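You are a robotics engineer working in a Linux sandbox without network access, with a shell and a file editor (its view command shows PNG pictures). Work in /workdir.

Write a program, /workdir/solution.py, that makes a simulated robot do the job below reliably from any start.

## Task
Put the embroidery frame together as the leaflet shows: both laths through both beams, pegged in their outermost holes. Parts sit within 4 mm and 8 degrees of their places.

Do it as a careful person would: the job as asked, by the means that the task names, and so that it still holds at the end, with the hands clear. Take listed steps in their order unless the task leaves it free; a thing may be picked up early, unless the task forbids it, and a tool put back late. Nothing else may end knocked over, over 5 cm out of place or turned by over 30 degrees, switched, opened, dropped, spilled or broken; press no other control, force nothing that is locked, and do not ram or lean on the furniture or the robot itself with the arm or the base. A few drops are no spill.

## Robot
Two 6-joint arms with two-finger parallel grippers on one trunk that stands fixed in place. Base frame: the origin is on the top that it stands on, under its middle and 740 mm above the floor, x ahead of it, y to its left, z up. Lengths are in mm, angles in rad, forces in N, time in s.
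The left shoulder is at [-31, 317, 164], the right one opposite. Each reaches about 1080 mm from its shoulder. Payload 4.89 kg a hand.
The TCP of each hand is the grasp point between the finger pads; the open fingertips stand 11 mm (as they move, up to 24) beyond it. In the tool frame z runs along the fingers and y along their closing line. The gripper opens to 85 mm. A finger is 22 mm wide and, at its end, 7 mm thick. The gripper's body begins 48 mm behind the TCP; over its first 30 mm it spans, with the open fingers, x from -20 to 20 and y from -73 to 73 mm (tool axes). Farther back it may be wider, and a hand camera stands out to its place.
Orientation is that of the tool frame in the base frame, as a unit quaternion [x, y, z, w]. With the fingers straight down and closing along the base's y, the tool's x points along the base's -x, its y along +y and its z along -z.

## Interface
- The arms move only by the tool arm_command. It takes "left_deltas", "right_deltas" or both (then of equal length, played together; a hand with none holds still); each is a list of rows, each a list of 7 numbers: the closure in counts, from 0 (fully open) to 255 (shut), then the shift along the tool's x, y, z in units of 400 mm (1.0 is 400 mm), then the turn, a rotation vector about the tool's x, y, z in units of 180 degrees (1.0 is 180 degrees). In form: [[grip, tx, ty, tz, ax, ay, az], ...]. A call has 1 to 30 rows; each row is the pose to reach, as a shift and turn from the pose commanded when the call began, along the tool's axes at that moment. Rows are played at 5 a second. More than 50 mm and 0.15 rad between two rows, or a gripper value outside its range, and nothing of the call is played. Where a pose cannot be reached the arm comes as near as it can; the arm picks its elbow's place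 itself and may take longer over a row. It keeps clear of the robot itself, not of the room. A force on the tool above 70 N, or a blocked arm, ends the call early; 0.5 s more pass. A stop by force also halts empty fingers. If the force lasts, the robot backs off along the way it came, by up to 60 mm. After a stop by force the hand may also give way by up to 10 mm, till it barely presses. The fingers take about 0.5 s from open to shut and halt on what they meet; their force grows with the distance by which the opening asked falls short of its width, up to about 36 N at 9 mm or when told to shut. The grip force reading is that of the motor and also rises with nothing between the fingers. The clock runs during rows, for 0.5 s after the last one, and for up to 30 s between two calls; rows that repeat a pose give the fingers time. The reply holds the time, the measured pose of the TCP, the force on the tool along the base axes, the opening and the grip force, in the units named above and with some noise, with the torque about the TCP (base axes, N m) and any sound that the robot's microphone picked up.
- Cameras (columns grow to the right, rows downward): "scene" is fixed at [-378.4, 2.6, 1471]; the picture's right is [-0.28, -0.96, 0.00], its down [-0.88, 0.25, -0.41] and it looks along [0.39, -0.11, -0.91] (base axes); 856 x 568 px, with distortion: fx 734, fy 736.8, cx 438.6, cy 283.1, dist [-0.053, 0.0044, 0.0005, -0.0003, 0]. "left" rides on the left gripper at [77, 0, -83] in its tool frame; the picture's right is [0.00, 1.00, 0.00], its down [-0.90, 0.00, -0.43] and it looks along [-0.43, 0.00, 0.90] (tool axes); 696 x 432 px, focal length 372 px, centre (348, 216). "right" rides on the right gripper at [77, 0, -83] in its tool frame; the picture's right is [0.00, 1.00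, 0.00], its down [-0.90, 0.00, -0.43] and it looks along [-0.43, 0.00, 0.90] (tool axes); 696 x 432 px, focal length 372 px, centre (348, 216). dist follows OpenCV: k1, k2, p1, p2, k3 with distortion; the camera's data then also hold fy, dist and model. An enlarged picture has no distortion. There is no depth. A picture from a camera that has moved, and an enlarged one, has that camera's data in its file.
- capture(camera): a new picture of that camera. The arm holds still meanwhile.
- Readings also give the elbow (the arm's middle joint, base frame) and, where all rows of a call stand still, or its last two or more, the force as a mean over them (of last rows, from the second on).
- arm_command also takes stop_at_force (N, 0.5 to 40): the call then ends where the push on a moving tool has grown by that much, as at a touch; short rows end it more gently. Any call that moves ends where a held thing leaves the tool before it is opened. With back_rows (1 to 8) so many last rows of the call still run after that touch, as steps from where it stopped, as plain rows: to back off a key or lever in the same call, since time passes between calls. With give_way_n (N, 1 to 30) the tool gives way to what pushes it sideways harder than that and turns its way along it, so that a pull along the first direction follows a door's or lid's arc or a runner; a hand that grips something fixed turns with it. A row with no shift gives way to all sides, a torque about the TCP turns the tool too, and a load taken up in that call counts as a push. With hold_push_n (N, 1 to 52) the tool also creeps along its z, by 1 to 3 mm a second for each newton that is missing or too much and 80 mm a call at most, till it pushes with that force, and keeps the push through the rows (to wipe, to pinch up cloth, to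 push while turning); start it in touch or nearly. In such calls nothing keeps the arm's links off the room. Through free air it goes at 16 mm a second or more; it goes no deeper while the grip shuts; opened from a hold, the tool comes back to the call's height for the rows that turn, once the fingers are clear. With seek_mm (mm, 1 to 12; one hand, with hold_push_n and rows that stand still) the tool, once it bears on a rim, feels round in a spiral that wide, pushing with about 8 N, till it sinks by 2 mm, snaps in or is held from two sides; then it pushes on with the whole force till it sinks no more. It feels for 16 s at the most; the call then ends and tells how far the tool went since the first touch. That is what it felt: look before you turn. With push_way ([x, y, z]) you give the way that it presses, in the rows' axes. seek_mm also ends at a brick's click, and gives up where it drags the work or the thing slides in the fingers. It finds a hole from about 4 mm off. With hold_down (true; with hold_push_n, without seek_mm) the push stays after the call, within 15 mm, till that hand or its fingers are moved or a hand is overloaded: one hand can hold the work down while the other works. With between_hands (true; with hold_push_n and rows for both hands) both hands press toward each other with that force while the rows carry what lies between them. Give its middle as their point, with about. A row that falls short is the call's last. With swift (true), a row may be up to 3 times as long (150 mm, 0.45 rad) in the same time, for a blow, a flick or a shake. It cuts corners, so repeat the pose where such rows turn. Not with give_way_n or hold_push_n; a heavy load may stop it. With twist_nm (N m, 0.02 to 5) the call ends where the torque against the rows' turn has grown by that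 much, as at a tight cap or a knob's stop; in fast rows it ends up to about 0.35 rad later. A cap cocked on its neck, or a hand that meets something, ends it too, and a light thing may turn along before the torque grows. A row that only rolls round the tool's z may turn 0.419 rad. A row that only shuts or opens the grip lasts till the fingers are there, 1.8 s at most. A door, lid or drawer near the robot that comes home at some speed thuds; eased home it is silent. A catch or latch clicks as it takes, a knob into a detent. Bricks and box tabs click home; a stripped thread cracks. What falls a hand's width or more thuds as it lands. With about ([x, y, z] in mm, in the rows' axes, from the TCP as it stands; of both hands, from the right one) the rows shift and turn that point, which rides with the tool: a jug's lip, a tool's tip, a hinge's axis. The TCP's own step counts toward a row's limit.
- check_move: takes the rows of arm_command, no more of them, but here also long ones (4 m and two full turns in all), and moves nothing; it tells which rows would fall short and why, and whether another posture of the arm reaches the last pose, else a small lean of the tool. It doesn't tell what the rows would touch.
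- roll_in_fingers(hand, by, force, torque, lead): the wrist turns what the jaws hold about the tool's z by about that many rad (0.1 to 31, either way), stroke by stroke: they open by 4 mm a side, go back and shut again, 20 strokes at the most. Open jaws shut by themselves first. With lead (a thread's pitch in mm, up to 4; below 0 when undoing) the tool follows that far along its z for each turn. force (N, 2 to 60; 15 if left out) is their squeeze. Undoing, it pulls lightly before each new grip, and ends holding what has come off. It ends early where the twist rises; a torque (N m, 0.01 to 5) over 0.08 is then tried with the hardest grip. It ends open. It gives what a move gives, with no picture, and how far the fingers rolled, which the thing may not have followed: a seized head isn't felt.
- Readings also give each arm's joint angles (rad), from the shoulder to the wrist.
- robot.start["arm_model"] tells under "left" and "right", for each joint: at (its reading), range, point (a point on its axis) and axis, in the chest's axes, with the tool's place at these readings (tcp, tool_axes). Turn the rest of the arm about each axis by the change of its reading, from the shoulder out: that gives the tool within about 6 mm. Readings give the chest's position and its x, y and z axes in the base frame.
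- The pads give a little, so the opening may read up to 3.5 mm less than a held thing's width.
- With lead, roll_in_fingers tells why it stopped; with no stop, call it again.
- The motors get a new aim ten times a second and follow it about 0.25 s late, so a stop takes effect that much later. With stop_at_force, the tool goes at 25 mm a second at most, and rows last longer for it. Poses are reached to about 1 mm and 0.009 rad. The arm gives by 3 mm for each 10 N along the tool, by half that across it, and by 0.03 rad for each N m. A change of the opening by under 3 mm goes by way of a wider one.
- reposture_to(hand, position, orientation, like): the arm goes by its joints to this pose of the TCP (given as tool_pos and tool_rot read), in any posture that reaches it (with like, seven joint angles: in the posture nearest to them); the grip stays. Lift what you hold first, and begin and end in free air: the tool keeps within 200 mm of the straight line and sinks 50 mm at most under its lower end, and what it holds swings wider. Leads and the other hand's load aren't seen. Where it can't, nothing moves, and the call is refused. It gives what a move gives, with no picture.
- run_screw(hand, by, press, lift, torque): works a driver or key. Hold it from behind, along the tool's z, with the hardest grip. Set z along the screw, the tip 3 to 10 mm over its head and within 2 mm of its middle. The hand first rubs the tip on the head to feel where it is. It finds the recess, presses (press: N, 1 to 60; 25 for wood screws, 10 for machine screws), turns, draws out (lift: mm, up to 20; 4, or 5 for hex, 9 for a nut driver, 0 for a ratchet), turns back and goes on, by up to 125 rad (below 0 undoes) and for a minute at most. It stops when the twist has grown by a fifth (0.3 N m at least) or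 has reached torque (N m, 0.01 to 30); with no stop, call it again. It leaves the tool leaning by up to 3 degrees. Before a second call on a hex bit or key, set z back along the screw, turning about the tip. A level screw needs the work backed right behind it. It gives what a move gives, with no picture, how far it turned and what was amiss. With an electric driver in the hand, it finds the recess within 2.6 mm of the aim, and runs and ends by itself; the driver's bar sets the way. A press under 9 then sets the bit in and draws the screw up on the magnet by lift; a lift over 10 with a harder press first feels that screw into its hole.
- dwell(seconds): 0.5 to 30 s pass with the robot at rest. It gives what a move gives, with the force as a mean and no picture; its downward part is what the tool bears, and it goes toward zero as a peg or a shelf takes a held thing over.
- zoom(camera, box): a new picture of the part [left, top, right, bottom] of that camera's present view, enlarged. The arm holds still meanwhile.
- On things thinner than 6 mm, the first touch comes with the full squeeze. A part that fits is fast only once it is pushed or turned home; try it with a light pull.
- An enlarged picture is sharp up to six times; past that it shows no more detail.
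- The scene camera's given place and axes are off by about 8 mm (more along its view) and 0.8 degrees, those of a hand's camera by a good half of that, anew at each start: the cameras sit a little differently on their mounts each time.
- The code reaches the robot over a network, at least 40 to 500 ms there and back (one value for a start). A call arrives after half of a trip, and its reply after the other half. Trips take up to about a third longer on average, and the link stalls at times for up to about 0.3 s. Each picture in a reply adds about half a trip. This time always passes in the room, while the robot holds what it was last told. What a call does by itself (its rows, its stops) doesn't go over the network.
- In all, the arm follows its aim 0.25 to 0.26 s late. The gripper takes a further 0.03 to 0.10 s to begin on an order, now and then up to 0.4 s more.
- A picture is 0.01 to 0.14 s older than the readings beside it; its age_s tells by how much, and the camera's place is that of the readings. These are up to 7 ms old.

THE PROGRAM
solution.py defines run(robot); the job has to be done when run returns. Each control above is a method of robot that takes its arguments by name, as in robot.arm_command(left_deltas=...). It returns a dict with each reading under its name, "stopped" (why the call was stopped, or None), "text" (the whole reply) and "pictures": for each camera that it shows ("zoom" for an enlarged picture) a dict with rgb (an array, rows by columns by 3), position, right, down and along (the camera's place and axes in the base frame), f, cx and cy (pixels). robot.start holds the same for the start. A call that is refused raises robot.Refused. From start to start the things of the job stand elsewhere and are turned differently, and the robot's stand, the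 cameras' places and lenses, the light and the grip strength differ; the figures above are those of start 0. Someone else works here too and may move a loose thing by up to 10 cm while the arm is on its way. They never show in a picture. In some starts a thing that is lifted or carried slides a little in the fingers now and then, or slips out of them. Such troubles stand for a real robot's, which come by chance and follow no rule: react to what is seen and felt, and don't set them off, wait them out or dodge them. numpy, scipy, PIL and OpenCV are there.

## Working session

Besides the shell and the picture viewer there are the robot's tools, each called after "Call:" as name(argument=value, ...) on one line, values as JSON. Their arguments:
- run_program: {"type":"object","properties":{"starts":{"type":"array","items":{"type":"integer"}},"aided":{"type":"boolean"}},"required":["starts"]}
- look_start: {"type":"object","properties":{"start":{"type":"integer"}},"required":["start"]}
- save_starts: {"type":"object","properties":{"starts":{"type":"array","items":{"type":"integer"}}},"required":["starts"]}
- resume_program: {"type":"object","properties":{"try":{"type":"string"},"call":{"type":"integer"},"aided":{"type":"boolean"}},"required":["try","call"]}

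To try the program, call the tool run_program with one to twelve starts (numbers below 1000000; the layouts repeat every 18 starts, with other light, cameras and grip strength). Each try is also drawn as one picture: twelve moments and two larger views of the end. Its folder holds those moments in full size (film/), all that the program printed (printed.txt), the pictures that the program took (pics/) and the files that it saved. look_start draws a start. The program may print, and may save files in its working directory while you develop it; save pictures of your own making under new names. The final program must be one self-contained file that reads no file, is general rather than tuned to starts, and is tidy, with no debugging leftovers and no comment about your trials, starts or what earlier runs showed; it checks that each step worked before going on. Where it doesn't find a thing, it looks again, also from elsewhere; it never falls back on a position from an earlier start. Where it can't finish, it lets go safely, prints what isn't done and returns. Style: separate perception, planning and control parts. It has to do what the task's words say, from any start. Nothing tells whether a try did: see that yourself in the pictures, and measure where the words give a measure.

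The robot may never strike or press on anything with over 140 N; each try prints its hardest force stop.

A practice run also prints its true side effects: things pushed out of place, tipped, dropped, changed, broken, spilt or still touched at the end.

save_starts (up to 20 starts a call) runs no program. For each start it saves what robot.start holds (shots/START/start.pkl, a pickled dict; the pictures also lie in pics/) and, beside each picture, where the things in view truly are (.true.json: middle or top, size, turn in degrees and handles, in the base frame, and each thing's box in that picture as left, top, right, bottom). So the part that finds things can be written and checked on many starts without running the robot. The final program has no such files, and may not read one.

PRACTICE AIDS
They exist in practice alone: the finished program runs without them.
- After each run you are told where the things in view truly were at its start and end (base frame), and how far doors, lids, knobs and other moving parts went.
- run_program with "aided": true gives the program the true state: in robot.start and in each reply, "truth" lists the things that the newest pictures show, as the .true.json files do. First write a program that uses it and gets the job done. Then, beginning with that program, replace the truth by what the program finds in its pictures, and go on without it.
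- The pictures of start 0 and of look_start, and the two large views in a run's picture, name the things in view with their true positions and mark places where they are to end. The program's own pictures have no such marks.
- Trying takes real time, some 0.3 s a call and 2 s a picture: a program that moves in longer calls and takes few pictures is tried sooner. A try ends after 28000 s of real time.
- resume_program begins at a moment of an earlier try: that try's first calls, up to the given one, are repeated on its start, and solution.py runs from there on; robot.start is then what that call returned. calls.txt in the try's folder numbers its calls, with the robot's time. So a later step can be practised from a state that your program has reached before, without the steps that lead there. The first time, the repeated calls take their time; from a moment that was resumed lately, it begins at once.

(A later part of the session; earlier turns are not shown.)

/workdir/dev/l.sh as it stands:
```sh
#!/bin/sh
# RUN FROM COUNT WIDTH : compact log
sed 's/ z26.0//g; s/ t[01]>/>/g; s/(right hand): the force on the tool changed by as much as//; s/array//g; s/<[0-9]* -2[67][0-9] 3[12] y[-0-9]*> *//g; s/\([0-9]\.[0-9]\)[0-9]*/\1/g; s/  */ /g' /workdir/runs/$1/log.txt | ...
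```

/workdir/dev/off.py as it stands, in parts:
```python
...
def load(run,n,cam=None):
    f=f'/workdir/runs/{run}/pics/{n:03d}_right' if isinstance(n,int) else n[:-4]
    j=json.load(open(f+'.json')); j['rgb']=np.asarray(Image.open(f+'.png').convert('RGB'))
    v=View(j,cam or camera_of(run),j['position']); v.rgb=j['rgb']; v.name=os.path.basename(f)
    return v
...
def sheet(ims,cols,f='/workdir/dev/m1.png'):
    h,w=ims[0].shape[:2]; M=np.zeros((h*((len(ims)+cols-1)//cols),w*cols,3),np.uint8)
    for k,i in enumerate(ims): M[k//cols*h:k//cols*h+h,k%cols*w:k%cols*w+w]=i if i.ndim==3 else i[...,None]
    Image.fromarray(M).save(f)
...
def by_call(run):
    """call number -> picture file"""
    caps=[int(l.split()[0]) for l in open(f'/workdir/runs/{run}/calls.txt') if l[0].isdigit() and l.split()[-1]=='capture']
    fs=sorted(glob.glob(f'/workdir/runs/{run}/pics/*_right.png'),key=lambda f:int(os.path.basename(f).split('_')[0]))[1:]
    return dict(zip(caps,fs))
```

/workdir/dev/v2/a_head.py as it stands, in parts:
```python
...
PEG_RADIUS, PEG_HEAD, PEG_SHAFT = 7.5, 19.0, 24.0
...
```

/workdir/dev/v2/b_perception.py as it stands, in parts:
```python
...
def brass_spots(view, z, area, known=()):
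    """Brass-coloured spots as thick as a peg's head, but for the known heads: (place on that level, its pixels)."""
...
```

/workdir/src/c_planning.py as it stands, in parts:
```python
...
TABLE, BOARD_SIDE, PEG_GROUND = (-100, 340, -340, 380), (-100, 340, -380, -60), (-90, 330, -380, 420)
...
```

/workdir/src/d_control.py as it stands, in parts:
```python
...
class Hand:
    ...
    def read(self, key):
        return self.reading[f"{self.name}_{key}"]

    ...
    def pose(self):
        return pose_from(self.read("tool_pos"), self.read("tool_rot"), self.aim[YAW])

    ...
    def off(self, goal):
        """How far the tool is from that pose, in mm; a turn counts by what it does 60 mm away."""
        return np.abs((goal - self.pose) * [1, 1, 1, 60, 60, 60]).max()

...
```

Call:
run_program(starts=[420,421,422,423,424,425,426,427,428,429,430,431], aided=true)

```text
start 420: the program ran to its end; ended at 1548 s after 861 calls; force stops 0; side effects: none; picture: runs/060_start420/film.png
truly, at the start (base frame, mm): frame beam middle [81.0, 140.0, 13.0], turned -74.0 degrees; frame beam middle [101.0, 277.0, 13.0], turned -74.0 degrees; frame lath middle [126.0, -161.0, 24.0], turned -93.0 degrees; frame lath middle [123.0, -213.0, 24.0], turned -93.0 degrees; brass peg middle [46.0, -267.0, 32.0], turned 87.0 degrees; brass peg middle [96.0, -269.0, 32.0], turned 87.0 degrees; brass peg middle [145.0, -272.0, 32.0], turned 87.0 degrees; frame leaflet middle [479.0, 122.0, 133.0], turned -103.0 degrees; yellow t-shirt middle [322.0, -444.0, 9.0], its own corners (two of the hem, then the upper outer ends) [[388.0, -323.0, 2.0], [381.0, -324.0, 16.0], [459.0, -425.0, 9.0], [468.0, -435.0, 10.0]], the middle of its top edge [226.0, -347.0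, 23.0], 32% lying open
truly, at the end (base frame, mm): frame beam middle [139.0, 111.0, 13.0], turned -90.0 degrees; frame beam middle [139.0, 290.0, 13.0], turned -90.0 degrees; frame lath middle [44.0, 201.0, 13.0], turned -180.0 degrees; frame lath middle [234.0, 201.0, 13.0], turned 180.0 degrees; brass peg middle [43.0, 110.0, 24.0], turned -134.0 degrees; brass peg middle [233.0, 111.0, 24.0], turned -93.0 degrees; brass peg middle [44.0, 290.0, 24.0], turned 106.0 degrees; brass peg middle [234.0, 291.0, 24.0], turned -95.0 degrees; frame leaflet middle [479.0, 122.0, 133.0], turned -103.0 degrees; pink scarf middle [345.0, 508.0, 18.0], its own corners [[384.0, 483.0, 1.0], [445.0, 590.0, 1.0], [250.0, 601.0, 1.0], [215.0, 441.0, 1.0]], 37% lying open
Trouble: forced drop
Trouble: forced drop
Trouble: the right fingers are 0 mm apart, not 15 mm
Trouble: stopped in row 9 (right hand): the held thing left the tool; the commanded pose is now the measured one
Trouble: stopped in row 20 (right hand): the held thing left the tool; the commanded pose is now the measured one
Trouble: the right fingers are 0 mm apart, not 15 mm
Trouble: forced drop
The frame is put together.

start 421: the program ran to its end; ended at 1625 s after 958 calls; force stops 0; side effects: none; picture: runs/060_start421/film.png
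truly, at the start (base frame, mm): frame beam middle [124.0, 145.0, 13.0], turned -95.0 degrees; frame beam middle [92.0, 297.0, 13.0], turned -87.0 degrees; frame lath middle [132.0, -162.0, 24.0], turned -91.0 degrees; frame lath middle [131.0, -214.0, 24.0], turned -91.0 degrees; brass peg middle [56.0, -271.0, 32.0], turned 89.0 degrees; brass peg middle [106.0, -272.0, 32.0], turned 89.0 degrees; brass peg middle [156.0, -272.0, 32.0], turned 89.0 degrees; brass peg middle [206.0, -273.0, 32.0], turned 89.0 degrees; frame leaflet middle [389.0, -23.0, 133.0], turned -90.0 degrees; yellow t-shirt middle [322.0, -444.0, 9.0], its own corners (two of the hem, then the upper outer ends) [[388.0, -323.0, 2.0], [381.0, -324.0, 16.0], [459.0, -425.0, 9.0], [468.0, -435.0, 10.0]], the middle of its top edge [226.0, -347.0, 23.0], 32% lying open; lath board middle [131.0, -217.0, 17.0], turned -91.0 degrees
truly, at the end (base frame, mm): frame beam middle [139.0, 109.0, 13.0], turned -90.0 degrees; frame beam middle [138.0, 290.0, 13.0], turned -90.0 degrees; frame lath middle [43.0, 198.0, 13.0], turned -180.0 degrees; frame lath middle [233.0, 199.0, 13.0], turned -180.0 degrees; brass peg middle [44.0, 109.0, 24.0], turned -43.0 degrees; brass peg middle [233.0, 108.0, 24.0], turned 107.0 degrees; brass peg middle [43.0, 289.0, 24.0], turned 135.0 degrees; brass peg middle [234.0, 289.0, 24.0], turned -90.0 degrees; frame leaflet middle [389.0, -23.0, 133.0], turned -90.0 degrees; pink scarf middle [345.0, 508.0, 18.0], its own corners [[384.0, 483.0, 1.0], [445.0, 590.0, 1.0], [250.0, 601.0, 1.0], [215.0, 441.0, 1.0]], 37% lying open
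Trouble: the right hand met something on its way down
Trouble: forced drop
Trouble: stopped in row 11 (right hand): the held thing left the tool; the commanded pose is now the measured one
Trouble: forced drop
Trouble: forced drop
Trouble: stopped in row 2 (right hand): the held thing left the tool; the commanded pose is now the measured one
The frame is put together.

start 422: the program ran to its end; ended at 1495 s after 863 calls; force stops 0; side effects: none; picture: runs/060_start422/film.png
truly, at the start (base frame, mm): frame beam middle [158.0, 124.0, 13.0], turned -66.0 degrees; frame beam middle [143.0, 268.0, 13.0], turned -83.0 degrees; frame lath middle [108.0, -160.0, 24.0], turned -90.0 degrees; frame lath middle [108.0, -212.0, 24.0], turned -90.0 degrees; brass peg middle [33.0, -270.0, 32.0], turned 90.0 degrees; brass peg middle [83.0, -270.0, 32.0], turned 90.0 degrees; brass peg middle [133.0, -270.0, 32.0], turned 90.0 degrees; brass peg middle [183.0, -270.0, 32.0], turned 90.0 degrees; frame leaflet middle [470.0, 152.0, 133.0], turned -96.0 degrees; yellow t-shirt middle [322.0, -444.0, 9.0], its own corners (two of the hem, then the upper outer ends) [[388.0, -323.0, 2.0], [381.0, -324.0, 16.0], [459.0, -425.0, 9.0], [468.0, -435.0, 10.0]], the middle of its top edge [226.0, -347.0, 23.0], 32% lying open; lath board middle [108.0, -215.0, 17.0], turned -90.0 degrees
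truly, at the end (base frame, mm): frame beam middle [134.0, 113.0, 13.0], turned -90.0 degrees; frame beam middle [135.0, 293.0, 13.0], turned -90.0 degrees; frame lath middle [39.0, 203.0, 13.0], turned 180.0 degrees; frame lath middle [229.0, 203.0, 13.0], turned 179.0 degrees; brass peg middle [39.0, 113.0, 24.0], turned -45.0 degrees; brass peg middle [228.0, 112.0, 24.0], turned 17.0 degrees; brass peg middle [40.0, 293.0, 24.0], turned -30.0 degrees; brass peg middle [231.0, 292.0, 24.0], turned -106.0 degrees; frame leaflet middle [470.0, 152.0, 133.0], turned -96.0 degrees; pink scarf middle [345.0, 508.0, 18.0], its own corners [[384.0, 483.0, 1.0], [445.0, 590.0, 1.0], [250.0, 601.0, 1.0], [215.0, 441.0, 1.0]], 37% lying open
Trouble: forced drop
Trouble: forced drop
Trouble: forced drop
The frame is put together.

start 423: the program ran to its end; ended at 2266 s after 1580 calls; force stops 0; side effects: none; picture: runs/060_start423/film.png
truly, at the start (base frame, mm): frame beam middle [99.0, 138.0, 13.0], turned -95.0 degrees; frame beam middle [92.0, 261.0, 13.0], turned -63.0 degrees; frame lath middle [108.0, -161.0, 24.0], turned -92.0 degrees; frame lath middle [106.0, -213.0, 24.0], turned -92.0 degrees; brass peg middle [29.0, -268.0, 32.0], turned 88.0 degrees; brass peg middle [79.0, -270.0, 32.0], turned 88.0 degrees; brass peg middle [129.0, -271.0, 32.0], turned 88.0 degrees; brass peg middle [179.0, -273.0, 32.0], turned 88.0 degrees; frame leaflet middle [408.0, 32.0, 133.0], turned -90.0 degrees; yellow t-shirt middle [322.0, -444.0, 9.0], its own corners (two of the hem, then the upper outer ends) [[388.0, -323.0, 2.0], [381.0, -324.0, 16.0], [459.0, -425.0, 9.0], [468.0, -435.0, 10.0]], the middle of its top edge [226.0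, -347.0, 23.0], 32% lying open
truly, at the end (base frame, mm): frame beam middle [137.0, 110.0, 13.0], turned -90.0 degrees; frame beam middle [138.0, 290.0, 13.0], turned -90.0 degrees; frame lath middle [43.0, 200.0, 13.0], turned 180.0 degrees; frame lath middle [233.0, 200.0, 13.0], turned 180.0 degrees; brass peg middle [27.0, -268.0, 32.0], turned 88.0 degrees; brass peg middle [43.0, 315.0, 38.0], turned -132.0 degrees; brass peg middle [233.0, 290.0, 24.0], turned -23.0 degrees; pink scarf middle [345.0, 508.0, 18.0], its own corners [[384.0, 483.0, 1.0], [445.0, 590.0, 1.0], [250.0, 601.0, 1.0], [215.0, 441.0, 1.0]], 37% lying open; frame leaflet middle [408.0, 32.0, 133.0], turned -90.0 degrees
Trouble: forced drop
Trouble: forced drop
Trouble: forced drop
Trouble: cannot find the missing peg
Trouble: cannot find the missing peg
Trouble: cannot find the missing peg
Trouble: cannot find the missing peg
Trouble: cannot find the missing peg
Trouble: cannot find the missing peg
Trouble: cannot find the missing peg
Trouble: cannot find the missing peg
Trouble: cannot find the missing peg
Trouble: cannot find the missing peg
Trouble: cannot find the missing peg
Trouble: cannot find the missing peg
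Trouble: cannot find the missing peg
Not done: peg 2, peg 3, peg 4, the last check

start 424: the program ran to its end; ended at 1813 s after 1005 calls; force stops 0; side effects: none; picture: runs/060_start424/film.png
truly, at the start (base frame, mm): frame beam middle [114.0, 134.0, 13.0], turned -86.0 degrees; frame beam middle [135.0, 301.0, 13.0], turned -88.0 degrees; frame lath middle [108.0, -160.0, 24.0], turned -90.0 degrees; frame lath middle [108.0, -212.0, 24.0], turned -90.0 degrees; brass peg middle [33.0, -270.0, 32.0], turned 90.0 degrees; brass peg middle [83.0, -270.0, 32.0], turned 90.0 degrees; brass peg middle [133.0, -270.0, 32.0], turned 90.0 degrees; frame leaflet middle [408.0, 105.0, 133.0], turned -89.0 degrees; yellow t-shirt middle [322.0, -444.0, 9.0], its own corners (two of the hem, then the upper outer ends) [[388.0, -323.0, 2.0], [381.0, -324.0, 16.0], [459.0, -425.0, 9.0], [468.0, -435.0, 10.0]], the middle of its top edge [226.0, -347.0, 23.0], 32% lying open
truly, at the end (base frame, mm): frame beam middle [135.0, 110.0, 13.0], turned -90.0 degrees; frame beam middle [135.0, 291.0, 13.0], turned -90.0 degrees; frame lath middle [39.0, 200.0, 13.0], turned -180.0 degrees; frame lath middle [230.0, 199.0, 13.0], turned 180.0 degrees; brass peg middle [40.0, 111.0, 24.0], turned -39.0 degrees; brass peg middle [230.0, 110.0, 24.0], turned -97.0 degrees; brass peg middle [40.0, 291.0, 24.0], turned 169.0 degrees; brass peg middle [230.0, 289.0, 24.0], turned -163.0 degrees; frame leaflet middle [408.0, 105.0, 133.0], turned -89.0 degrees; pink scarf middle [345.0, 508.0, 18.0], its own corners [[384.0, 483.0, 1.0], [445.0, 590.0, 1.0], [250.0, 601.0, 1.0], [215.0, 441.0, 1.0]], 37% lying open
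Trouble: the left arm does not reach [-300.  250.  350.]
Trouble: forced drop
Trouble: the fingers missed the peg
Trouble: stopped in row 21 (right hand): the held thing left the tool; the commanded pose is now the measured one
Trouble: forced drop
Trouble: forced drop
Trouble: stopped in row 26 (right hand): the held thing left the tool; the commanded pose is now the measured one
The frame is put together.

start 425: the program ran to its end; ended at 1424 s after 777 calls; force stops 0; side effects: none; picture: runs/060_start425/film.png
truly, at the start (base frame, mm): frame beam middle [93.0, 120.0, 13.0], turned -81.0 degrees; frame beam middle [89.0, 283.0, 13.0], turned -67.0 degrees; frame lath middle [108.0, -160.0, 24.0], turned -90.0 degrees; frame lath middle [108.0, -212.0, 24.0], turned -90.0 degrees; brass peg middle [33.0, -270.0, 32.0], turned 90.0 degrees; brass peg middle [133.0, -270.0, 32.0], turned 90.0 degrees; brass peg middle [183.0, -270.0, 32.0], turned 90.0 degrees; frame leaflet middle [394.0, 62.0, 133.0], turned -98.0 degrees; yellow t-shirt middle [322.0, -444.0, 9.0], its own corners (two of the hem, then the upper outer ends) [[388.0, -323.0, 2.0], [381.0, -324.0, 16.0], [459.0, -425.0, 9.0], [468.0, -435.0, 10.0]], the middle of its top edge [226.0, -347.0, 23.0], 32% lying open
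truly, at the end (base frame, mm): frame beam middle [140.0, 109.0, 13.0], turned -90.0 degrees; frame beam middle [140.0, 290.0, 13.0], turned -90.0 degrees; frame lath middle [45.0, 200.0, 13.0], turned -180.0 degrees; frame lath middle [235.0, 200.0, 13.0], turned 180.0 degrees; brass peg middle [45.0, 109.0, 24.0], turned -71.0 degrees; brass peg middle [235.0, 110.0, 24.0], turned -89.0 degrees; brass peg middle [45.0, 290.0, 24.0], turned 11.0 degrees; brass peg middle [235.0, 290.0, 24.0], turned -90.0 degrees; frame leaflet middle [394.0, 62.0, 133.0], turned -98.0 degrees; pink scarf middle [345.0, 508.0, 18.0], its own corners [[384.0, 483.0, 1.0], [445.0, 590.0, 1.0], [250.0, 601.0, 1.0], [215.0, 441.0, 1.0]], 37% lying open
Trouble: the right hand met something on its way down
Trouble: forced drop
Trouble: forced drop
Trouble: forced drop
The frame is put together.

start 426: the program ran to its end; ended at 2018 s after 1245 calls; force stops 0; side effects: none; picture: runs/060_start426/film.png
truly, at the start (base frame, mm): frame beam middle [84.0, 143.0, 13.0], turned -107.0 degrees; frame beam middle [92.0, 285.0, 13.0], turned -72.0 degrees; frame lath middle [110.0, -158.0, 24.0], turned -90.0 degrees; frame lath middle [109.0, -210.0, 24.0], turned -90.0 degrees; brass peg middle [34.0, -268.0, 32.0], turned 90.0 degrees; brass peg middle [84.0, -268.0, 32.0], turned 90.0 degrees; brass peg middle [134.0, -268.0, 32.0], turned 90.0 degrees; brass peg middle [184.0, -269.0, 32.0], turned 90.0 degrees; frame leaflet middle [416.0, 102.0, 133.0], turned -103.0 degrees; yellow t-shirt middle [322.0, -444.0, 9.0], its own corners (two of the hem, then the upper outer ends) [[388.0, -323.0, 2.0], [381.0, -324.0, 16.0], [459.0, -425.0, 9.0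], [468.0, -435.0, 10.0]], the middle of its top edge [226.0, -347.0, 23.0], 32% lying open
truly, at the end (base frame, mm): frame beam middle [133.0, 110.0, 13.0], turned -91.0 degrees; frame beam middle [137.0, 290.0, 13.0], turned -91.0 degrees; frame lath middle [41.0, 202.0, 13.0], turned 179.0 degrees; frame lath middle [230.0, 198.0, 13.0], turned 179.0 degrees; brass peg middle [38.0, 112.0, 24.0], turned -75.0 degrees; brass peg middle [228.0, 108.0, 24.0], turned -105.0 degrees; brass peg middle [43.0, 292.0, 24.0], turned -31.0 degrees; brass peg middle [232.0, 289.0, 24.0], turned -14.0 degrees; frame leaflet middle [416.0, 102.0, 133.0], turned -103.0 degrees; pink scarf middle [345.0, 508.0, 18.0], its own corners [[384.0, 483.0, 1.0], [445.0, 590.0, 1.0], [250.0, 601.0, 1.0], [215.0, 441.0, 1.0]], 37% lying open
Trouble: the beam does not slide
Trouble: the right fingers are 0 mm apart, not 32 mm
Trouble: the beam does not slide
Trouble: forced drop
Trouble: forced drop
Trouble: stopped in row 30 (right hand): the held thing left the tool; the commanded pose is now the measured one
Trouble: stopped in row 30 (right hand): the held thing left the tool; the commanded pose is now the measured one
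Trouble: stopped in row 8 (right hand): the held thing left the tool; the commanded pose is now the measured one
Trouble: forced drop
Trouble: the right fingers are 0 mm apart, not 15 mm
Trouble: stopped in row 19 (right hand): the held thing left the tool; the commanded pose is now the measured one
Trouble: the right fingers are 0 mm apart, not 15 mm
Trouble: stopped in row 30 (right hand): the held thing left the tool; the commanded pose is now the measured one
Trouble: stopped in row 14 (right hand): the held thing left the tool; the commanded pose is now the measured one
The frame is put together.

start 427: the program ran to its end; ended at 2314 s after 1341 calls; force stops 0; side effects: none; picture: runs/060_start427/film.png
truly, at the start (base frame, mm): frame beam middle [116.0, 145.0, 13.0], turned -116.0 degrees; frame beam middle [92.0, 296.0, 13.0], turned -84.0 degrees; frame lath middle [108.0, -160.0, 24.0], turned -90.0 degrees; frame lath middle [108.0, -212.0, 24.0], turned -90.0 degrees; brass peg middle [33.0, -270.0, 32.0], turned 90.0 degrees; brass peg middle [83.0, -270.0, 32.0], turned 90.0 degrees; brass peg middle [133.0, -270.0, 32.0], turned 90.0 degrees; brass peg middle [183.0, -270.0, 32.0], turned 90.0 degrees; frame leaflet middle [429.0, 145.0, 133.0], turned -92.0 degrees; yellow t-shirt middle [322.0, -444.0, 9.0], its own corners (two of the hem, then the upper outer ends) [[388.0, -323.0, 2.0], [381.0, -324.0, 16.0], [459.0, -425.0, 9.0], [468.0, -435.0, 10.0]], the middle of its top edge [226.0, -347.0, 23.0], 32% lying open; lath board middle [108.0, -215.0, 17.0], turned -90.0 degrees
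truly, at the end (base frame, mm): frame beam middle [138.0, 110.0, 13.0], turned -90.0 degrees; frame beam middle [136.0, 290.0, 13.0], turned -90.0 degrees; frame lath middle [42.0, 200.0, 13.0], turned -179.0 degrees; frame lath middle [232.0, 201.0, 13.0], turned -179.0 degrees; brass peg middle [43.0, 110.0, 24.0], turned -136.0 degrees; brass peg middle [233.0, 111.0, 24.0], turned -90.0 degrees; brass peg middle [41.0, 290.0, 24.0], turned 15.0 degrees; brass peg middle [231.0, 291.0, 24.0], turned 15.0 degrees; frame leaflet middle [429.0, 145.0, 133.0], turned -92.0 degrees; pink scarf middle [345.0, 508.0, 18.0], its own corners [[384.0, 483.0, 1.0], [445.0, 590.0, 1.0], [250.0, 601.0, 1.0], [215.0, 441.0, 1.0]], 37% lying open
Trouble: forced drop
Trouble: stopped in row 7 (right hand): the held thing left the tool; the commanded pose is now the measured one
Trouble: the fingers missed the peg
Trouble: forced drop
Trouble: stopped in row 22 (right hand): the held thing left the tool; the commanded pose is now the measured one
Trouble: stopped in row 10 (right hand): the held thing left the tool; the commanded pose is now the measured one
Trouble: forced drop
Trouble: the right fingers are 0 mm apart, not 15 mm
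Trouble: stopped in row 22 (right hand): the held thing left the tool; the commanded pose is now the measured one
Trouble: the right fingers are 0 mm apart, not 15 mm
Trouble: stopped in row 9 (right hand): the held thing left the tool; the commanded pose is now the measured one
Trouble: stopped in row 25 (right hand): the held thing left the tool; the commanded pose is now the measured one
The frame is put together.

start 428: the program ran to its end; ended at 2297 s after 1635 calls; force stops 0; side effects: none; picture: runs/060_start428/film.png
truly, at the start (base frame, mm): frame beam middle [84.0, 112.0, 13.0], turned -100.0 degrees; frame beam middle [94.0, 272.0, 13.0], turned -68.0 degrees; frame lath middle [108.0, -160.0, 24.0], turned -90.0 degrees; frame lath middle [108.0, -212.0, 24.0], turned -90.0 degrees; brass peg middle [33.0, -270.0, 32.0], turned 90.0 degrees; brass peg middle [83.0, -270.0, 32.0], turned 90.0 degrees; brass peg middle [133.0, -270.0, 32.0], turned 90.0 degrees; brass peg middle [183.0, -270.0, 32.0], turned 90.0 degrees; frame leaflet middle [429.0, 34.0, 133.0], turned -100.0 degrees; yellow t-shirt middle [322.0, -444.0, 9.0], its own corners (two of the hem, then the upper outer ends) [[388.0, -323.0, 2.0], [381.0, -324.0, 16.0], [459.0, -425.0, 9.0], [468.0, -435.0, 10.0]], the middle of its top edge [226.0, -347.0, 23.0], 32% lying open
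truly, at the end (base frame, mm): frame beam middle [135.0, 110.0, 13.0], turned -90.0 degrees; frame beam middle [135.0, 295.0, 13.0], turned -92.0 degrees; frame lath middle [40.0, 203.0, 13.0], turned 180.0 degrees; frame lath middle [230.0, 202.0, 13.0], turned -180.0 degrees; brass peg middle [58.0, 269.0, 18.0], turned 91.0 degrees; pink scarf middle [345.0, 508.0, 18.0], its own corners [[384.0, 483.0, 1.0], [445.0, 590.0, 1.0], [250.0, 601.0, 1.0], [215.0, 441.0, 1.0]], 37% lying open; frame leaflet middle [429.0, 34.0, 133.0], turned -100.0 degrees
Trouble: the beam does not slide
Trouble: forced drop
Trouble: forced drop
Trouble: the fingers find no room beside the peg
Trouble: the fingers find no room beside the peg
Trouble: the fingers find no room beside the peg
Trouble: the fingers find no room beside the peg
Trouble: the fingers find no room beside the peg
Trouble: the fingers find no room beside the peg
Trouble: the fingers find no room beside the peg
Trouble: the fingers find no room beside the peg
Trouble: the fingers find no room beside the peg
Trouble: the fingers find no room beside the peg
Trouble: the fingers find no room beside the peg
Trouble: the fingers find no room beside the peg
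Trouble: the fingers find no room beside the peg
Not done: peg 2, peg 3, peg 4, the last check

start 429: the program ran to its end; ended at 1420 s after 752 calls; force stops 0; side effects: none; picture: runs/060_start429/film.png
truly, at the start (base frame, mm): frame beam middle [107.0, 121.0, 13.0], turned -97.0 degrees; frame beam middle [99.0, 300.0, 13.0], turned -81.0 degrees; frame lath middle [108.0, -160.0, 24.0], turned -90.0 degrees; frame lath middle [108.0, -212.0, 24.0], turned -90.0 degrees; brass peg middle [33.0, -270.0, 32.0], turned 90.0 degrees; brass peg middle [83.0, -270.0, 32.0], turned 90.0 degrees; brass peg middle [133.0, -270.0, 32.0], turned 90.0 degrees; brass peg middle [183.0, -270.0, 32.0], turned 90.0 degrees; frame leaflet middle [413.0, 82.0, 133.0], turned -90.0 degrees; yellow t-shirt middle [322.0, -444.0, 9.0], its own corners (two of the hem, then the upper outer ends) [[388.0, -323.0, 2.0], [381.0, -324.0, 16.0], [459.0, -425.0, 9.0], [468.0, -435.0, 10.0]], the middle of its top edge [226.0, -347.0, 23.0], 32% lying open
truly, at the end (base frame, mm): frame beam middle [142.0, 110.0, 13.0], turned -89.0 degrees; frame beam middle [138.0, 290.0, 13.0], turned -89.0 degrees; frame lath middle [45.0, 199.0, 13.0], turned -179.0 degrees; frame lath middle [235.0, 202.0, 13.0], turned -179.0 degrees; brass peg middle [47.0, 109.0, 24.0], turned 165.0 degrees; brass peg middle [236.0, 111.0, 24.0], turned -90.0 degrees; brass peg middle [44.0, 289.0, 24.0], turned -30.0 degrees; brass peg middle [233.0, 292.0, 24.0], turned 75.0 degrees; frame leaflet middle [413.0, 82.0, 133.0], turned -90.0 degrees; pink scarf middle [345.0, 508.0, 18.0], its own corners [[384.0, 483.0, 1.0], [445.0, 590.0, 1.0], [250.0, 601.0, 1.0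], [215.0, 441.0, 1.0]], 37% lying open
Trouble: forced drop
Trouble: forced drop
Trouble: forced drop
The frame is put together.

start 430: the program ran to its end; ended at 1528 s after 828 calls; force stops 0; side effects: none; picture: runs/060_start430/film.png
truly, at the start (base frame, mm): frame beam middle [71.0, 129.0, 13.0], turned -68.0 degrees; frame beam middle [146.0, 304.0, 13.0], turned -102.0 degrees; frame lath middle [108.0, -160.0, 24.0], turned -90.0 degrees; frame lath middle [108.0, -212.0, 24.0], turned -90.0 degrees; brass peg middle [33.0, -270.0, 32.0], turned 90.0 degrees; brass peg middle [83.0, -270.0, 32.0], turned 90.0 degrees; brass peg middle [133.0, -270.0, 32.0], turned 90.0 degrees; brass peg middle [183.0, -270.0, 32.0], turned 90.0 degrees; frame leaflet middle [457.0, 65.0, 133.0], turned -80.0 degrees; yellow t-shirt middle [322.0, -444.0, 9.0], its own corners (two of the hem, then the upper outer ends) [[388.0, -323.0, 2.0], [381.0, -324.0, 16.0], [459.0, -425.0, 9.0], [468.0, -435.0, 10.0]], the middle of its top edge [226.0, -347.0, 23.0], 32% lying open
truly, at the end (base frame, mm): frame beam middle [137.0, 110.0, 13.0], turned -90.0 degrees; frame beam middle [136.0, 290.0, 13.0], turned -90.0 degrees; frame lath middle [42.0, 199.0, 13.0], turned -180.0 degrees; frame lath middle [231.0, 199.0, 13.0], turned -180.0 degrees; brass peg middle [42.0, 109.0, 24.0], turned -30.0 degrees; brass peg middle [232.0, 109.0, 24.0], turned 135.0 degrees; brass peg middle [41.0, 289.0, 24.0], turned 46.0 degrees; brass peg middle [231.0, 290.0, 24.0], turned 165.0 degrees; frame leaflet middle [457.0, 65.0, 133.0], turned -80.0 degrees; pink scarf middle [345.0, 508.0, 18.0], its own corners [[384.0, 483.0, 1.0], [445.0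, 590.0, 1.0], [250.0, 601.0, 1.0], [215.0, 441.0, 1.0]], 37% lying open
Trouble: forced drop
Trouble: forced drop
Trouble: forced drop
The frame is put together.

start 431: the program ran to its end; ended at 1718 s after 1019 calls; force stops 0; side effects: none; picture: runs/060_start431/film.png
truly, at the start (base frame, mm): frame beam middle [130.0, 141.0, 13.0], turned -113.0 degrees; frame beam middle [82.0, 291.0, 13.0], turned -80.0 degrees; frame lath middle [108.0, -160.0, 24.0], turned -90.0 degrees; frame lath middle [108.0, -212.0, 24.0], turned -90.0 degrees; brass peg middle [33.0, -270.0, 32.0], turned 90.0 degrees; brass peg middle [83.0, -270.0, 32.0], turned 90.0 degrees; brass peg middle [133.0, -270.0, 32.0], turned 90.0 degrees; frame leaflet middle [463.0, 96.0, 133.0], turned -108.0 degrees; yellow t-shirt middle [322.0, -444.0, 9.0], its own corners (two of the hem, then the upper outer ends) [[388.0, -323.0, 2.0], [381.0, -324.0, 16.0], [459.0, -425.0, 9.0], [468.0, -435.0, 10.0]], the middle of its top edge [226.0, -347.0, 23.0], 32% lying open
truly, at the end (base frame, mm): frame beam middle [131.0, 109.0, 13.0], turned -91.0 degrees; frame beam middle [134.0, 290.0, 13.0], turned -91.0 degrees; frame lath middle [38.0, 200.0, 13.0], turned 179.0 degrees; frame lath middle [228.0, 197.0, 13.0], turned 179.0 degrees; brass peg middle [37.0, 110.0, 24.0], turned 165.0 degrees; brass peg middle [226.0, 108.0, 24.0], turned 135.0 degrees; brass peg middle [40.0, 290.0, 24.0], turned -31.0 degrees; brass peg middle [230.0, 288.0, 24.0], turned -91.0 degrees; frame leaflet middle [463.0, 96.0, 133.0], turned -108.0 degrees; pink scarf middle [345.0, 508.0, 18.0], its own corners [[384.0, 483.0, 1.0], [445.0, 590.0, 1.0], [250.0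, 601.0, 1.0], [215.0, 441.0, 1.0]], 37% lying open
Trouble: forced drop
Trouble: stopped in row 24 (right hand): the held thing left the tool; the commanded pose is now the measured one
Trouble: the fingers missed the peg
Trouble: forced drop
Trouble: forced drop
Trouble: stopped in row 30 (right hand): the held thing left the tool; the commanded pose is now the measured one
The frame is put together.
```

```bash
cd /workdir; n=$(grep "FORCED" runs/060_start423/log.txt | tail -1 | cut -d' ' -f1 | tr -d '#'); dev/l.sh 060_start423 $n 24 190; echo; n=$(grep "FORCED" runs/060_start428/log.txt | tail -1 | cut -d' ' -f1 | tr -d '#'); dev/l.sh 060_start428 $n 40 170
```

```text
#680 1274s FORCED DROP peg [68.0 275.8 95.0 | -30.0 29.9 0.0]
#680 1274s TROUBLE <137 110 13 y-90> <138 290 13 y-90> <43 200 13 y180> <233 200 13 y180> <43 315 38 y-132 t180> <233 290 24 y-23>
#684 1282s pegs [([ 27.6 , -267.3]), ([ 77.3, -269.5])] [([ 127. , -271.8]), ([ 176.9, -273.9 ])] <43 315 38 y-132 t180> <233 290 24 y-23>
#686 1287s beams (137.3 110.2 0.1d) (138.2 290.2 -0.0d) rel [ 1.2 180. ] <137 110 13 y-90> <138 290 13 y-90>
#691 1299s proud -5.2 [ 0.3 -0.5 0. ] <43 315 38 y-132 t180> <233 290 24 y-23>
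#708 1311s fallen [ 33.9 326.6] None <43 315 38 y-132 t180> <233 290 24 y-23>
#721 1321s fallen [ 30.4 323.2] None <43 315 38 y-132 t180> <233 290 24 y-23>
#734 1336s fallen [ 39.9 328.7] None <43 315 38 y-132 t180> <233 290 24 y-23>
#747 1348s fallen [ 38.7 318.4] None <43 315 38 y-132 t180> <233 290 24 y-23>
#747 1348s TROUBLE <137 110 13 y-90> <138 290 13 y-90> <43 200 13 y180> <233 200 13 y180> <43 315 38 y-132 t180> <233 290 24 y-23>
#750 1356s pegs [([ 27.4, -267.2]), ([ 77.1, -269.4])] [([ 126.9, -271.7]), ([ 176.9, -273.7])] <43 315 38 y-132 t180> <233 290 24 y-23>
#752 1361s beams (137.3 110.2 0.0d) (138.0 290.4 -0.1d) rel [ 0.9 180.2] <137 110 13 y-90> <138 290 13 y-90>
#757 1373s proud -5.3 [ 0.5 -0.3 0.5] <43 315 38 y-132 t180> <233 290 24 y-23>
#774 1386s fallen [ 34.0 326.3] None <43 315 38 y-132 t180> <233 290 24 y-23>
#787 1396s fallen [ 30.6 323.0] None <43 315 38 y-132 t180> <233 290 24 y-23>
#793 1410s STOP right [13.5 -49.9 113.6 | 89.8 2.0 0.2] for [-74.9 -77.8 107.0 | 90.0 0.0 0.0] [ 0.7 -0.5 0.6]
#798 1410s fallen [-74.9 -68.8] None <43 315 38 y-132 t180> <233 290 24 y-23>
#799 1413s STOP right [39.8 -42.2 116.1 | 85.5 2.5 0.0] for [112.4 127.5 201.4 | -45.0 25.0 0.0] [-0.6 0.9 -1.2]
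#812 1420s fallen [ 38.0 318.6] None <43 315 38 y-132 t180> <233 290 24 y-23>
#812 1420s TROUBLE <137 110 13 y-90> <138 290 13 y-90> <43 200 13 y180> <233 200 13 y180> <43 315 38 y-132 t180> <233 290 24 y-23>
#815 1428s pegs [([ 27.4, -266.5]), ([ 77.3, -268.6])] [([ 126.9, -270.9]), ([ 176.9, -273.0])] <43 315 38 y-132 t180> <233 290 24 y-23>
#817 1433s beams (137.3 110.3 0.0d) (138.2 290.3 -0.0d) rel [ 0.9 179.9] <137 110 13 y-90> <138 290 13 y-90>
#822 1445s proud -2.7 [-0.1 -0.8 -0.5] <43 315 38 y-132 t180> <233 290 24 y-23>
#839 1457s fallen [ 34.0 326.3] None <43 315 38 y-132 t180> <233 290 24 y-23>

#590 968s FORCED DROP peg [95.3 196.1 95.0 | -30.0 30.0 0.0]
#590 968s TROUBLE <135 110 13 y-90> <136 290 13 y-90> <40 200 13 y180> <231 200 13 y180> <58 266 19 y88 t139> <231 290 24 y-90>
#594 976s pegs [([ 32.7, -269.3]), ([ 81.5, -269.4])] [([ 132.2, -269.0]), ([ 182.2 , -268.8])] <58 266 19 y88 t139> <231 290 24 y-90>
#596 980s beams (135.4 110.2 0.1d) (135.2 290.3 0.0d) rel [ 0.3 180.1] <135 110 13 y-90> <136 290 13 y-90>
#601 991s proud -6.2 [ 0.8 -0.7 -0.2] <58 266 19 y88 t139> <231 290 24 y-90>
#619 1007s peg fit 0.0 2 -0.9
#619 1007s fallen [ 59.1 262.9 ] Rod(tip=([ 50.0, 277.4, 36.5]), way=([-0.3, 0.5, 0.7])) <58 266 19 y88 t139> <231 290 24 y-90>
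#625 1019s STOP right [62.6 258.4 57.8 | -58.8 0.0 -0.0] for [58.0 260.8 22.4 | -59.1 0.0 -0.0] [-0.2 1. -0.5]
#630 1029s STOP right [59.3 260.3 49.7 | 121.0 -0.0 0.1] for [58.7 259.7 28.1 | 121.1 0.1 0.1] [ 0.4 -0.8 0. ]
#638 1035s STOP right [58.1 263.9 49.7 | 121.0 -0.2 0.2] for [59.5 261.8 33.2 | 121.1 -0.2 0.1] [ 1. -0.5 0.3]
#646 1041s STOP right [55.5 269.5 49.8 | 121.0 -0.0 0.1] for [56.2 269.6 43.7 | 121.1 0.0 -0.0] [ 0.4 -0.1 0.8]
#654 1047s STOP right [63.3 253.9 40.3 | 121.0 0.0 -0.0] for [62.1 255.7 25.6 | 121.1 -0.0 0.0] [-0.1 0.5 1.9]
#661 1056s STOP right [52.6 264.1 46.3 | 31.1 -0.1 -0.1] for [52.9 263.1 37.3 | 31.0 -0.0 -0.0] [ 0. -0.9 0.8]
#669 1058s TROUBLE <135 110 13 y-90> <136 291 13 y-90> <40 200 13 y180> <231 200 13 y180> <58 266 19 y89 t139> <231 290 24 y-90>
#673 1065s pegs [([ 32.7, -269.5]), ([ 81.7, -269.6])] [([ 132.4, -269.3]), ([ 182.4 , -269.0])] <58 266 19 y89 t139> <231 290 24 y-90>
#675 1069s beams (135.5 110.4 0.2d) (135.2 291.1 -0.1d) rel [ 0.4 180.7 ] <135 110 13 y-90> <136 291 13 y-90>
#680 1080s proud -6.3 [ 0.1 0.4 -0.6] <58 266 19 y89 t139> <231 290 24 y-90>
#698 1103s peg fit 0.0 3 -0.9
#698 1103s fallen [ 59.6 262.9] Rod(tip=([ 51.7, 278.5 , 35.3 ]), way=([-0.2, 0.5, 0.7])) <58 266 19 y89 t139> <231 290 24 y-90>
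#705 1112s STOP right [61.9 254.9 45.4 | -62.1 30.0 -0.1] for [61.9 255.0 32.8 | -62.3 29.9 0.0] [-0.4 -0.1 1. ]
#713 1124s STOP right [55.2 270.8 49.6 | 117.9 -0.0 0.5] for [55.6 270.7 44.1 | 117.9 0.1 0.1] [ 0.3 -0.5 0.6]
#720 1129s STOP right [64.4 255.2 40.5 | 117.4 -0.1 -0.0] for [63.5 255.5 24.6 | 117.5 -0.0 0.0] [0.4 0. 0.8]
#725 1139s STOP right [66.6 248.9 42.7 | -62.8 30.1 0.0] for [66.1 248.6 27.8 | -62.5 29.9 -0.0] [ 0.3 -0.8 0.4]
#732 1148s STOP right [52.6 264.6 52.0 | 27.6 -0.2 0.0] for [53.2 265.3 37.0 | 27.7 0.2 -0.0] [0. 0.1 0.2]
#739 1159s STOP right [46.2 259.7 48.8 | 207.3 29.7 0.2] for [46.9 259.9 37.2 | 207.6 29.7 0.0] [-0.9 -0.5 1.7]
#746 1164s STOP right [56.2 265.7 48.9 | 207.4 30.2 0.1] for [56.6 265.7 38.2 | 207.5 30.0 0.0] [-0.6 -0.8 1.5]
#753 1173s STOP right [61.6 261.2 49.8 | 117.4 0.1 0.2] for [61.2 260.6 26.5 | 117.5 -0.0 -0.0] [-0.4 -0.1 0.7]
#756 1174s TROUBLE <135 110 13 y-90> <136 291 13 y-90> <40 200 13 y180> <231 200 13 y180> <59 266 19 y91 t139> <231 290 24 y-90>
#760 1182s pegs [([ 32.8, -269.6]), ([ 81.6, -269.6])] [([ 132.2, -269.3 ]), ([ 182.1, -269.0])] <59 266 19 y91 t139> <231 290 24 y-90>
#762 1186s beams (135.5 110.3 0.1d) (135.3 291.2 -0.2d) rel [ 0.1 180.9] <135 110 13 y-90> <136 291 13 y-90>
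#766 1195s proud -6.1 [-0.5 -0.1 0. ] <59 266 19 y91 t139> <231 290 24 y-90>
#784 1218s peg fit 0.1 3 -0.8
#784 1218s fallen [ 59.6 263.1 ] Rod(tip=([ 52.4, 278.7, 35.4 ]), way=([-0.2, 0.5, 0.7])) <59 266 19 y91 t139> <231 290 24 y-90>
#791 1227s STOP right [60.2 263.5 50.6 | -63.2 29.8 -0.5] for [60.3 264.5 43.8 | -63.4 30.0 -0.1] [-0.2 -0.2 0.5]
#795 1231s OFF right [0.6 -2.0 12.0 | 0.0 -0.1 -0.2]
#796 1232s STOP right [64.5 253.5 64.5 | -63.7 0.0 -0.2] for [63.9 255.4 53.4 | -63.7 0.0 0.0] [-0.1 -0.8 0.5]
#802 1244s STOP right [65.8 256.1 40.5 | 116.2 -0.1 0.0] for [65.5 253.4 26.4 | 116.1 -0.0 0.1] [-0.1 -0.4 0.9]
#807 1254s STOP right [67.6 250.5 42.6 | -64.0 30.0 0.0] for [67.7 248.8 28.7 | -63.9 29.9 0.0] [-0.1 0.3 -0.1]
#815 1264s STOP right [53.7 263.4 49.8 | 26.2 -0.2 0.0] for [52.6 262.6 37.7 | 26.1 -0.1 0.0] [ 0.4 0.2 -0.8]
#829 1274s STOP right [62.6 259.5 49.7 | 116.1 -0.0 0.1] for [61.9 259.2 25.8 | 116.3 0.0 0.0] [ 1. -0.3 0.2]
```

```bash
cd /workdir; for s in 426 428; do echo == $s; awk '/MARK 6/{exit} {print}' runs/060_start$s/log.txt | grep -B3 -A1 TROUBLE | sed 's/ z26.0//g; s/ t[01]>/>/g; s/(right hand): the force on the tool changed by as much as//; s/array//g; s/<[0-9]* -2[67][0-9] 3[12] y[-0-9]*> *//g; s/\([0-9]\.[0-9]\)[0-9]*/\1/g; s/  */ /g' | cut -c1-200; done
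```

```text
== 426
#22 44s beams (83.2 143.0 -17.0d) (91.6 285.0 18.5d) rel [-33.8 138.2] <84 143 13 y-107> <92 285 13 y-72>
#30 54s held (83.7 143.1 -17.0d) (83.2 143.0 -17.0d)
#31 56s STOP right [83.8 153.2 31.0 | -4.7 -0.4 0.1] for [88.9 156.5 29.8 | 0.0 -0.2 0.1] [-0.5 0.2 4.3]
#31 56s TROUBLE <95 152 13 y-95> <92 285 13 y-72> <110 -158 24 y-90> <109 -210 24 y-90> 
#32 57s STOP right [83.7 153.1 31.0 | -4.7 -0.3 0.1] for [83.8 153.1 13.8 | -5.5 -0.2 0.1] [-0.4 0. 0.7]
#36 65s OFF right [9.5 -0.9 -0.3 | 1.2 0.0 -0.1]
#38 66s pegs [([ 33.8, -267.3]), ([ 82.8, -268. ]), ([ 133.9 , -268.4]), ([ 183.5, -268.5])] [] 
#42 74s beams (94.9 151.8 -4.7d) (92.0 285.1 18.5d) rel [-13.8 132.6] <95 152 13 y-95> <92 285 13 y-72>
#49 83s TROUBLE <142 64 13 y-96> <92 285 13 y-72> <110 -158 24 y-90> <109 -210 24 y-90> 
#53 90s pegs [([ 33.9, -267.5]), ([ 83.0, -268.3]), ([ 134.0, -268.6]), ([ 183.5, -268.6])] [] 
#57 98s beams (142.2 63.3 -6.3d) (92.0 285.0 18.5d) rel [-74.2 214.8] <142 64 13 y-96> <92 285 13 y-72>
#64 106s held (141.9 62.1 -6.3d) (142.2 63.3 -6.3d)
#65 111s STOP right [91.6 155.1 30.6 | -0.4 -0.2 0.1] for [90.9 157.5 30.0 | -0.3 0.2 0.1] 2 [-0.8 -0.1 1.5]
#65 111s TROUBLE <101 155 13 y-91> <92 285 13 y-72> <110 -158 24 y-90> <109 -210 24 y-90> 
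#66 112s STOP right [91.7 154.9 30.6 | -0.5 -0.1 0.1] for [92.0 155.2 14.4 | -0.4 0.2 0.1] [-1. -0.2 0.7]
== 428
#22 47s beams (83.5 112.3 -9.5d) (92.8 271.9 22.2d) rel [-17.3 158.9] <84 112 13 y-100> <94 272 13 y-68>
#30 57s held (84.2 112.8 -9.6d) (83.5 112.3 -9.5d)
#31 60s STOP right [85.8 150.8 31.4 | -2.0 -0.3 0.2] for [89.3 156.4 31.3 | -0.1 -0.1 0.2] [-0.2 1.6 1.6]
#31 60s TROUBLE <96 150 13 y-92> <94 272 13 y-68> <108 -160 24 y-90> <108 -212 24 y-90> 
#32 61s STOP right [86.1 149.4 31.3 | -2.1 -0.3 0.2] for [87.0 150.2 14.9 | -1.5 -0.1 0.2] [-1. -1. 0.3]
```

```bash
cd /workdir; sed -n 692,722p runs/060_start423/calls.txt | awk '{printf "%s:%s ", $1,substr($4,1,3)} END{print ""}'; sed -n 1,60p dev/off.py
```

```text
692:arm 693:arm 694:arm 695:cap 696:arm 697:cap 698:arm 699:cap 700:che 701:che 702:che 703:che 704:che 705:che 706:che 707:che 708:che 709:arm 710:cap 711:arm 712:cap 713:che 714:che 715:che 716:che 717:che 718:che 719:che 720:che 721:che 722:arm 
"""offline views from a run's saved pictures"""
import json,glob,numpy as np,cv2,os
from PIL import Image
exec(''.join(open('/workdir/src/'+f).read() for f in ('a_head.py','b_perception.py','c_planning.py')))
np.set_printoptions(precision=2,suppress=True,linewidth=200)
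def log(*a): print("   ",*a)
def camera_of(run):
    for line in open(f'/workdir/runs/{run}/marks.txt').read().split('\n')[::-1]:
        if line:
            st=eval(line)[2]; c=st['right'][1]['camera']
            if c:
                cam=object.__new__(Camera); vars(cam).update({k:np.array(v[1]) for k,v in c[1].items()}); cam.from_tool=np.zeros(3); return cam
def load(run,n,cam=None):
    f=f'/workdir/runs/{run}/pics/{n:03d}_right' if isinstance(n,int) else n[:-4]
    j=json.load(open(f+'.json')); j['rgb']=np.asarray(Image.open(f+'.png').convert('RGB'))
    v=View(j,cam or camera_of(run),j['position']); v.rgb=j['rgb']; v.name=os.path.basename(f)
    return v
def fb(b): return None if b is None else '(%.2f %.2f %.2fd z%.1f)'%(*b.centre,np.degrees(b.angle),b.top)
def sheet(ims,cols,f='/workdir/dev/m1.png'):
    h,w=ims[0].shape[:2]; M=np.zeros((h*((len(ims)+cols-1)//cols),w*cols,3),np.uint8)
    for k,i in enumerate(ims): M[k//cols*h:k//cols*h+h,k%cols*w:k%cols*w+w]=i if i.ndim==3 else i[...,None]
    Image.fromarray(M).save(f)
def crop(v,p,r=22,n=110,ch=None):
    c=v.project(np.array(p,float)); s=v.pixels_per_mm(np.array(p,float))*r
    g=np.stack(np.meshgrid(np.linspace(-s,s,n),np.linspace(-s,s,n)),-1)+c
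    return cv2.remap(v.rgb if ch is None else np.clip(ch,0,255).astype(np.uint8),g[...,0].astype(np.float32),g[...,1].astype(np.float32),cv2.INTER_CUBIC)

def by_call(run):
    """call number -> picture file"""
    caps=[int(l.split()[0]) for l in open(f'/workdir/runs/{run}/calls.txt') if l[0].isdigit() and l.split()[-1]=='capture']
    fs=sorted(glob.glob(f'/workdir/runs/{run}/pics/*_right.png'),key=lambda f:int(os.path.basename(f).split('_')[0]))[1:]
    return dict(zip(caps,fs))
```

```bash
cd /workdir; cat > /tmp/v1.py <<'EOF'
exec(open('/workdir/dev/off.py').read())
run='060_start423'; bc=by_call(run); ims=[]
for n in [k for k in bc if 692<=k<=747]:
    v=load(run,bc[n]); s=brass_spots(v,PEG_RADIUS,PEG_GROUND,[np.array([233,290,35.])]); print(n,v.pose()[0],[p for p,_ in s])
    if any(p[1]>300 for p,_ in s): ims.append(cv2.resize(v.rgb,(522,324)))
sheet(ims,2)
EOF
python /tmp/v1.py
```

```text
695 [ 157.89 -111.34  305.87] [array([  12.27, -287.97]), array([  68.76, -290.35])]
697 [155.59  25.76 307.77] []
699 [149.1  187.86 306.77] [array([ 35.72, 325.81])]
710 [199.36   1.41 306.67] []
712 [188.06 221.01 309.27] [array([ 31.34, 321.96])]
723 [ 195.05 -171.15  306.87] [array([  63.07, -282.18]), array([   6.8 , -279.48])]
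725 [ 87.54 150.17 306.97] [array([ 41.18, 327.32])]
736 [  91.03 -152.68  307.37] [array([  20.5 , -283.16]), array([  77.12, -285.63])]
738 [100.19 277.15 307.48] [array([ 40.29, 317.59])]
```

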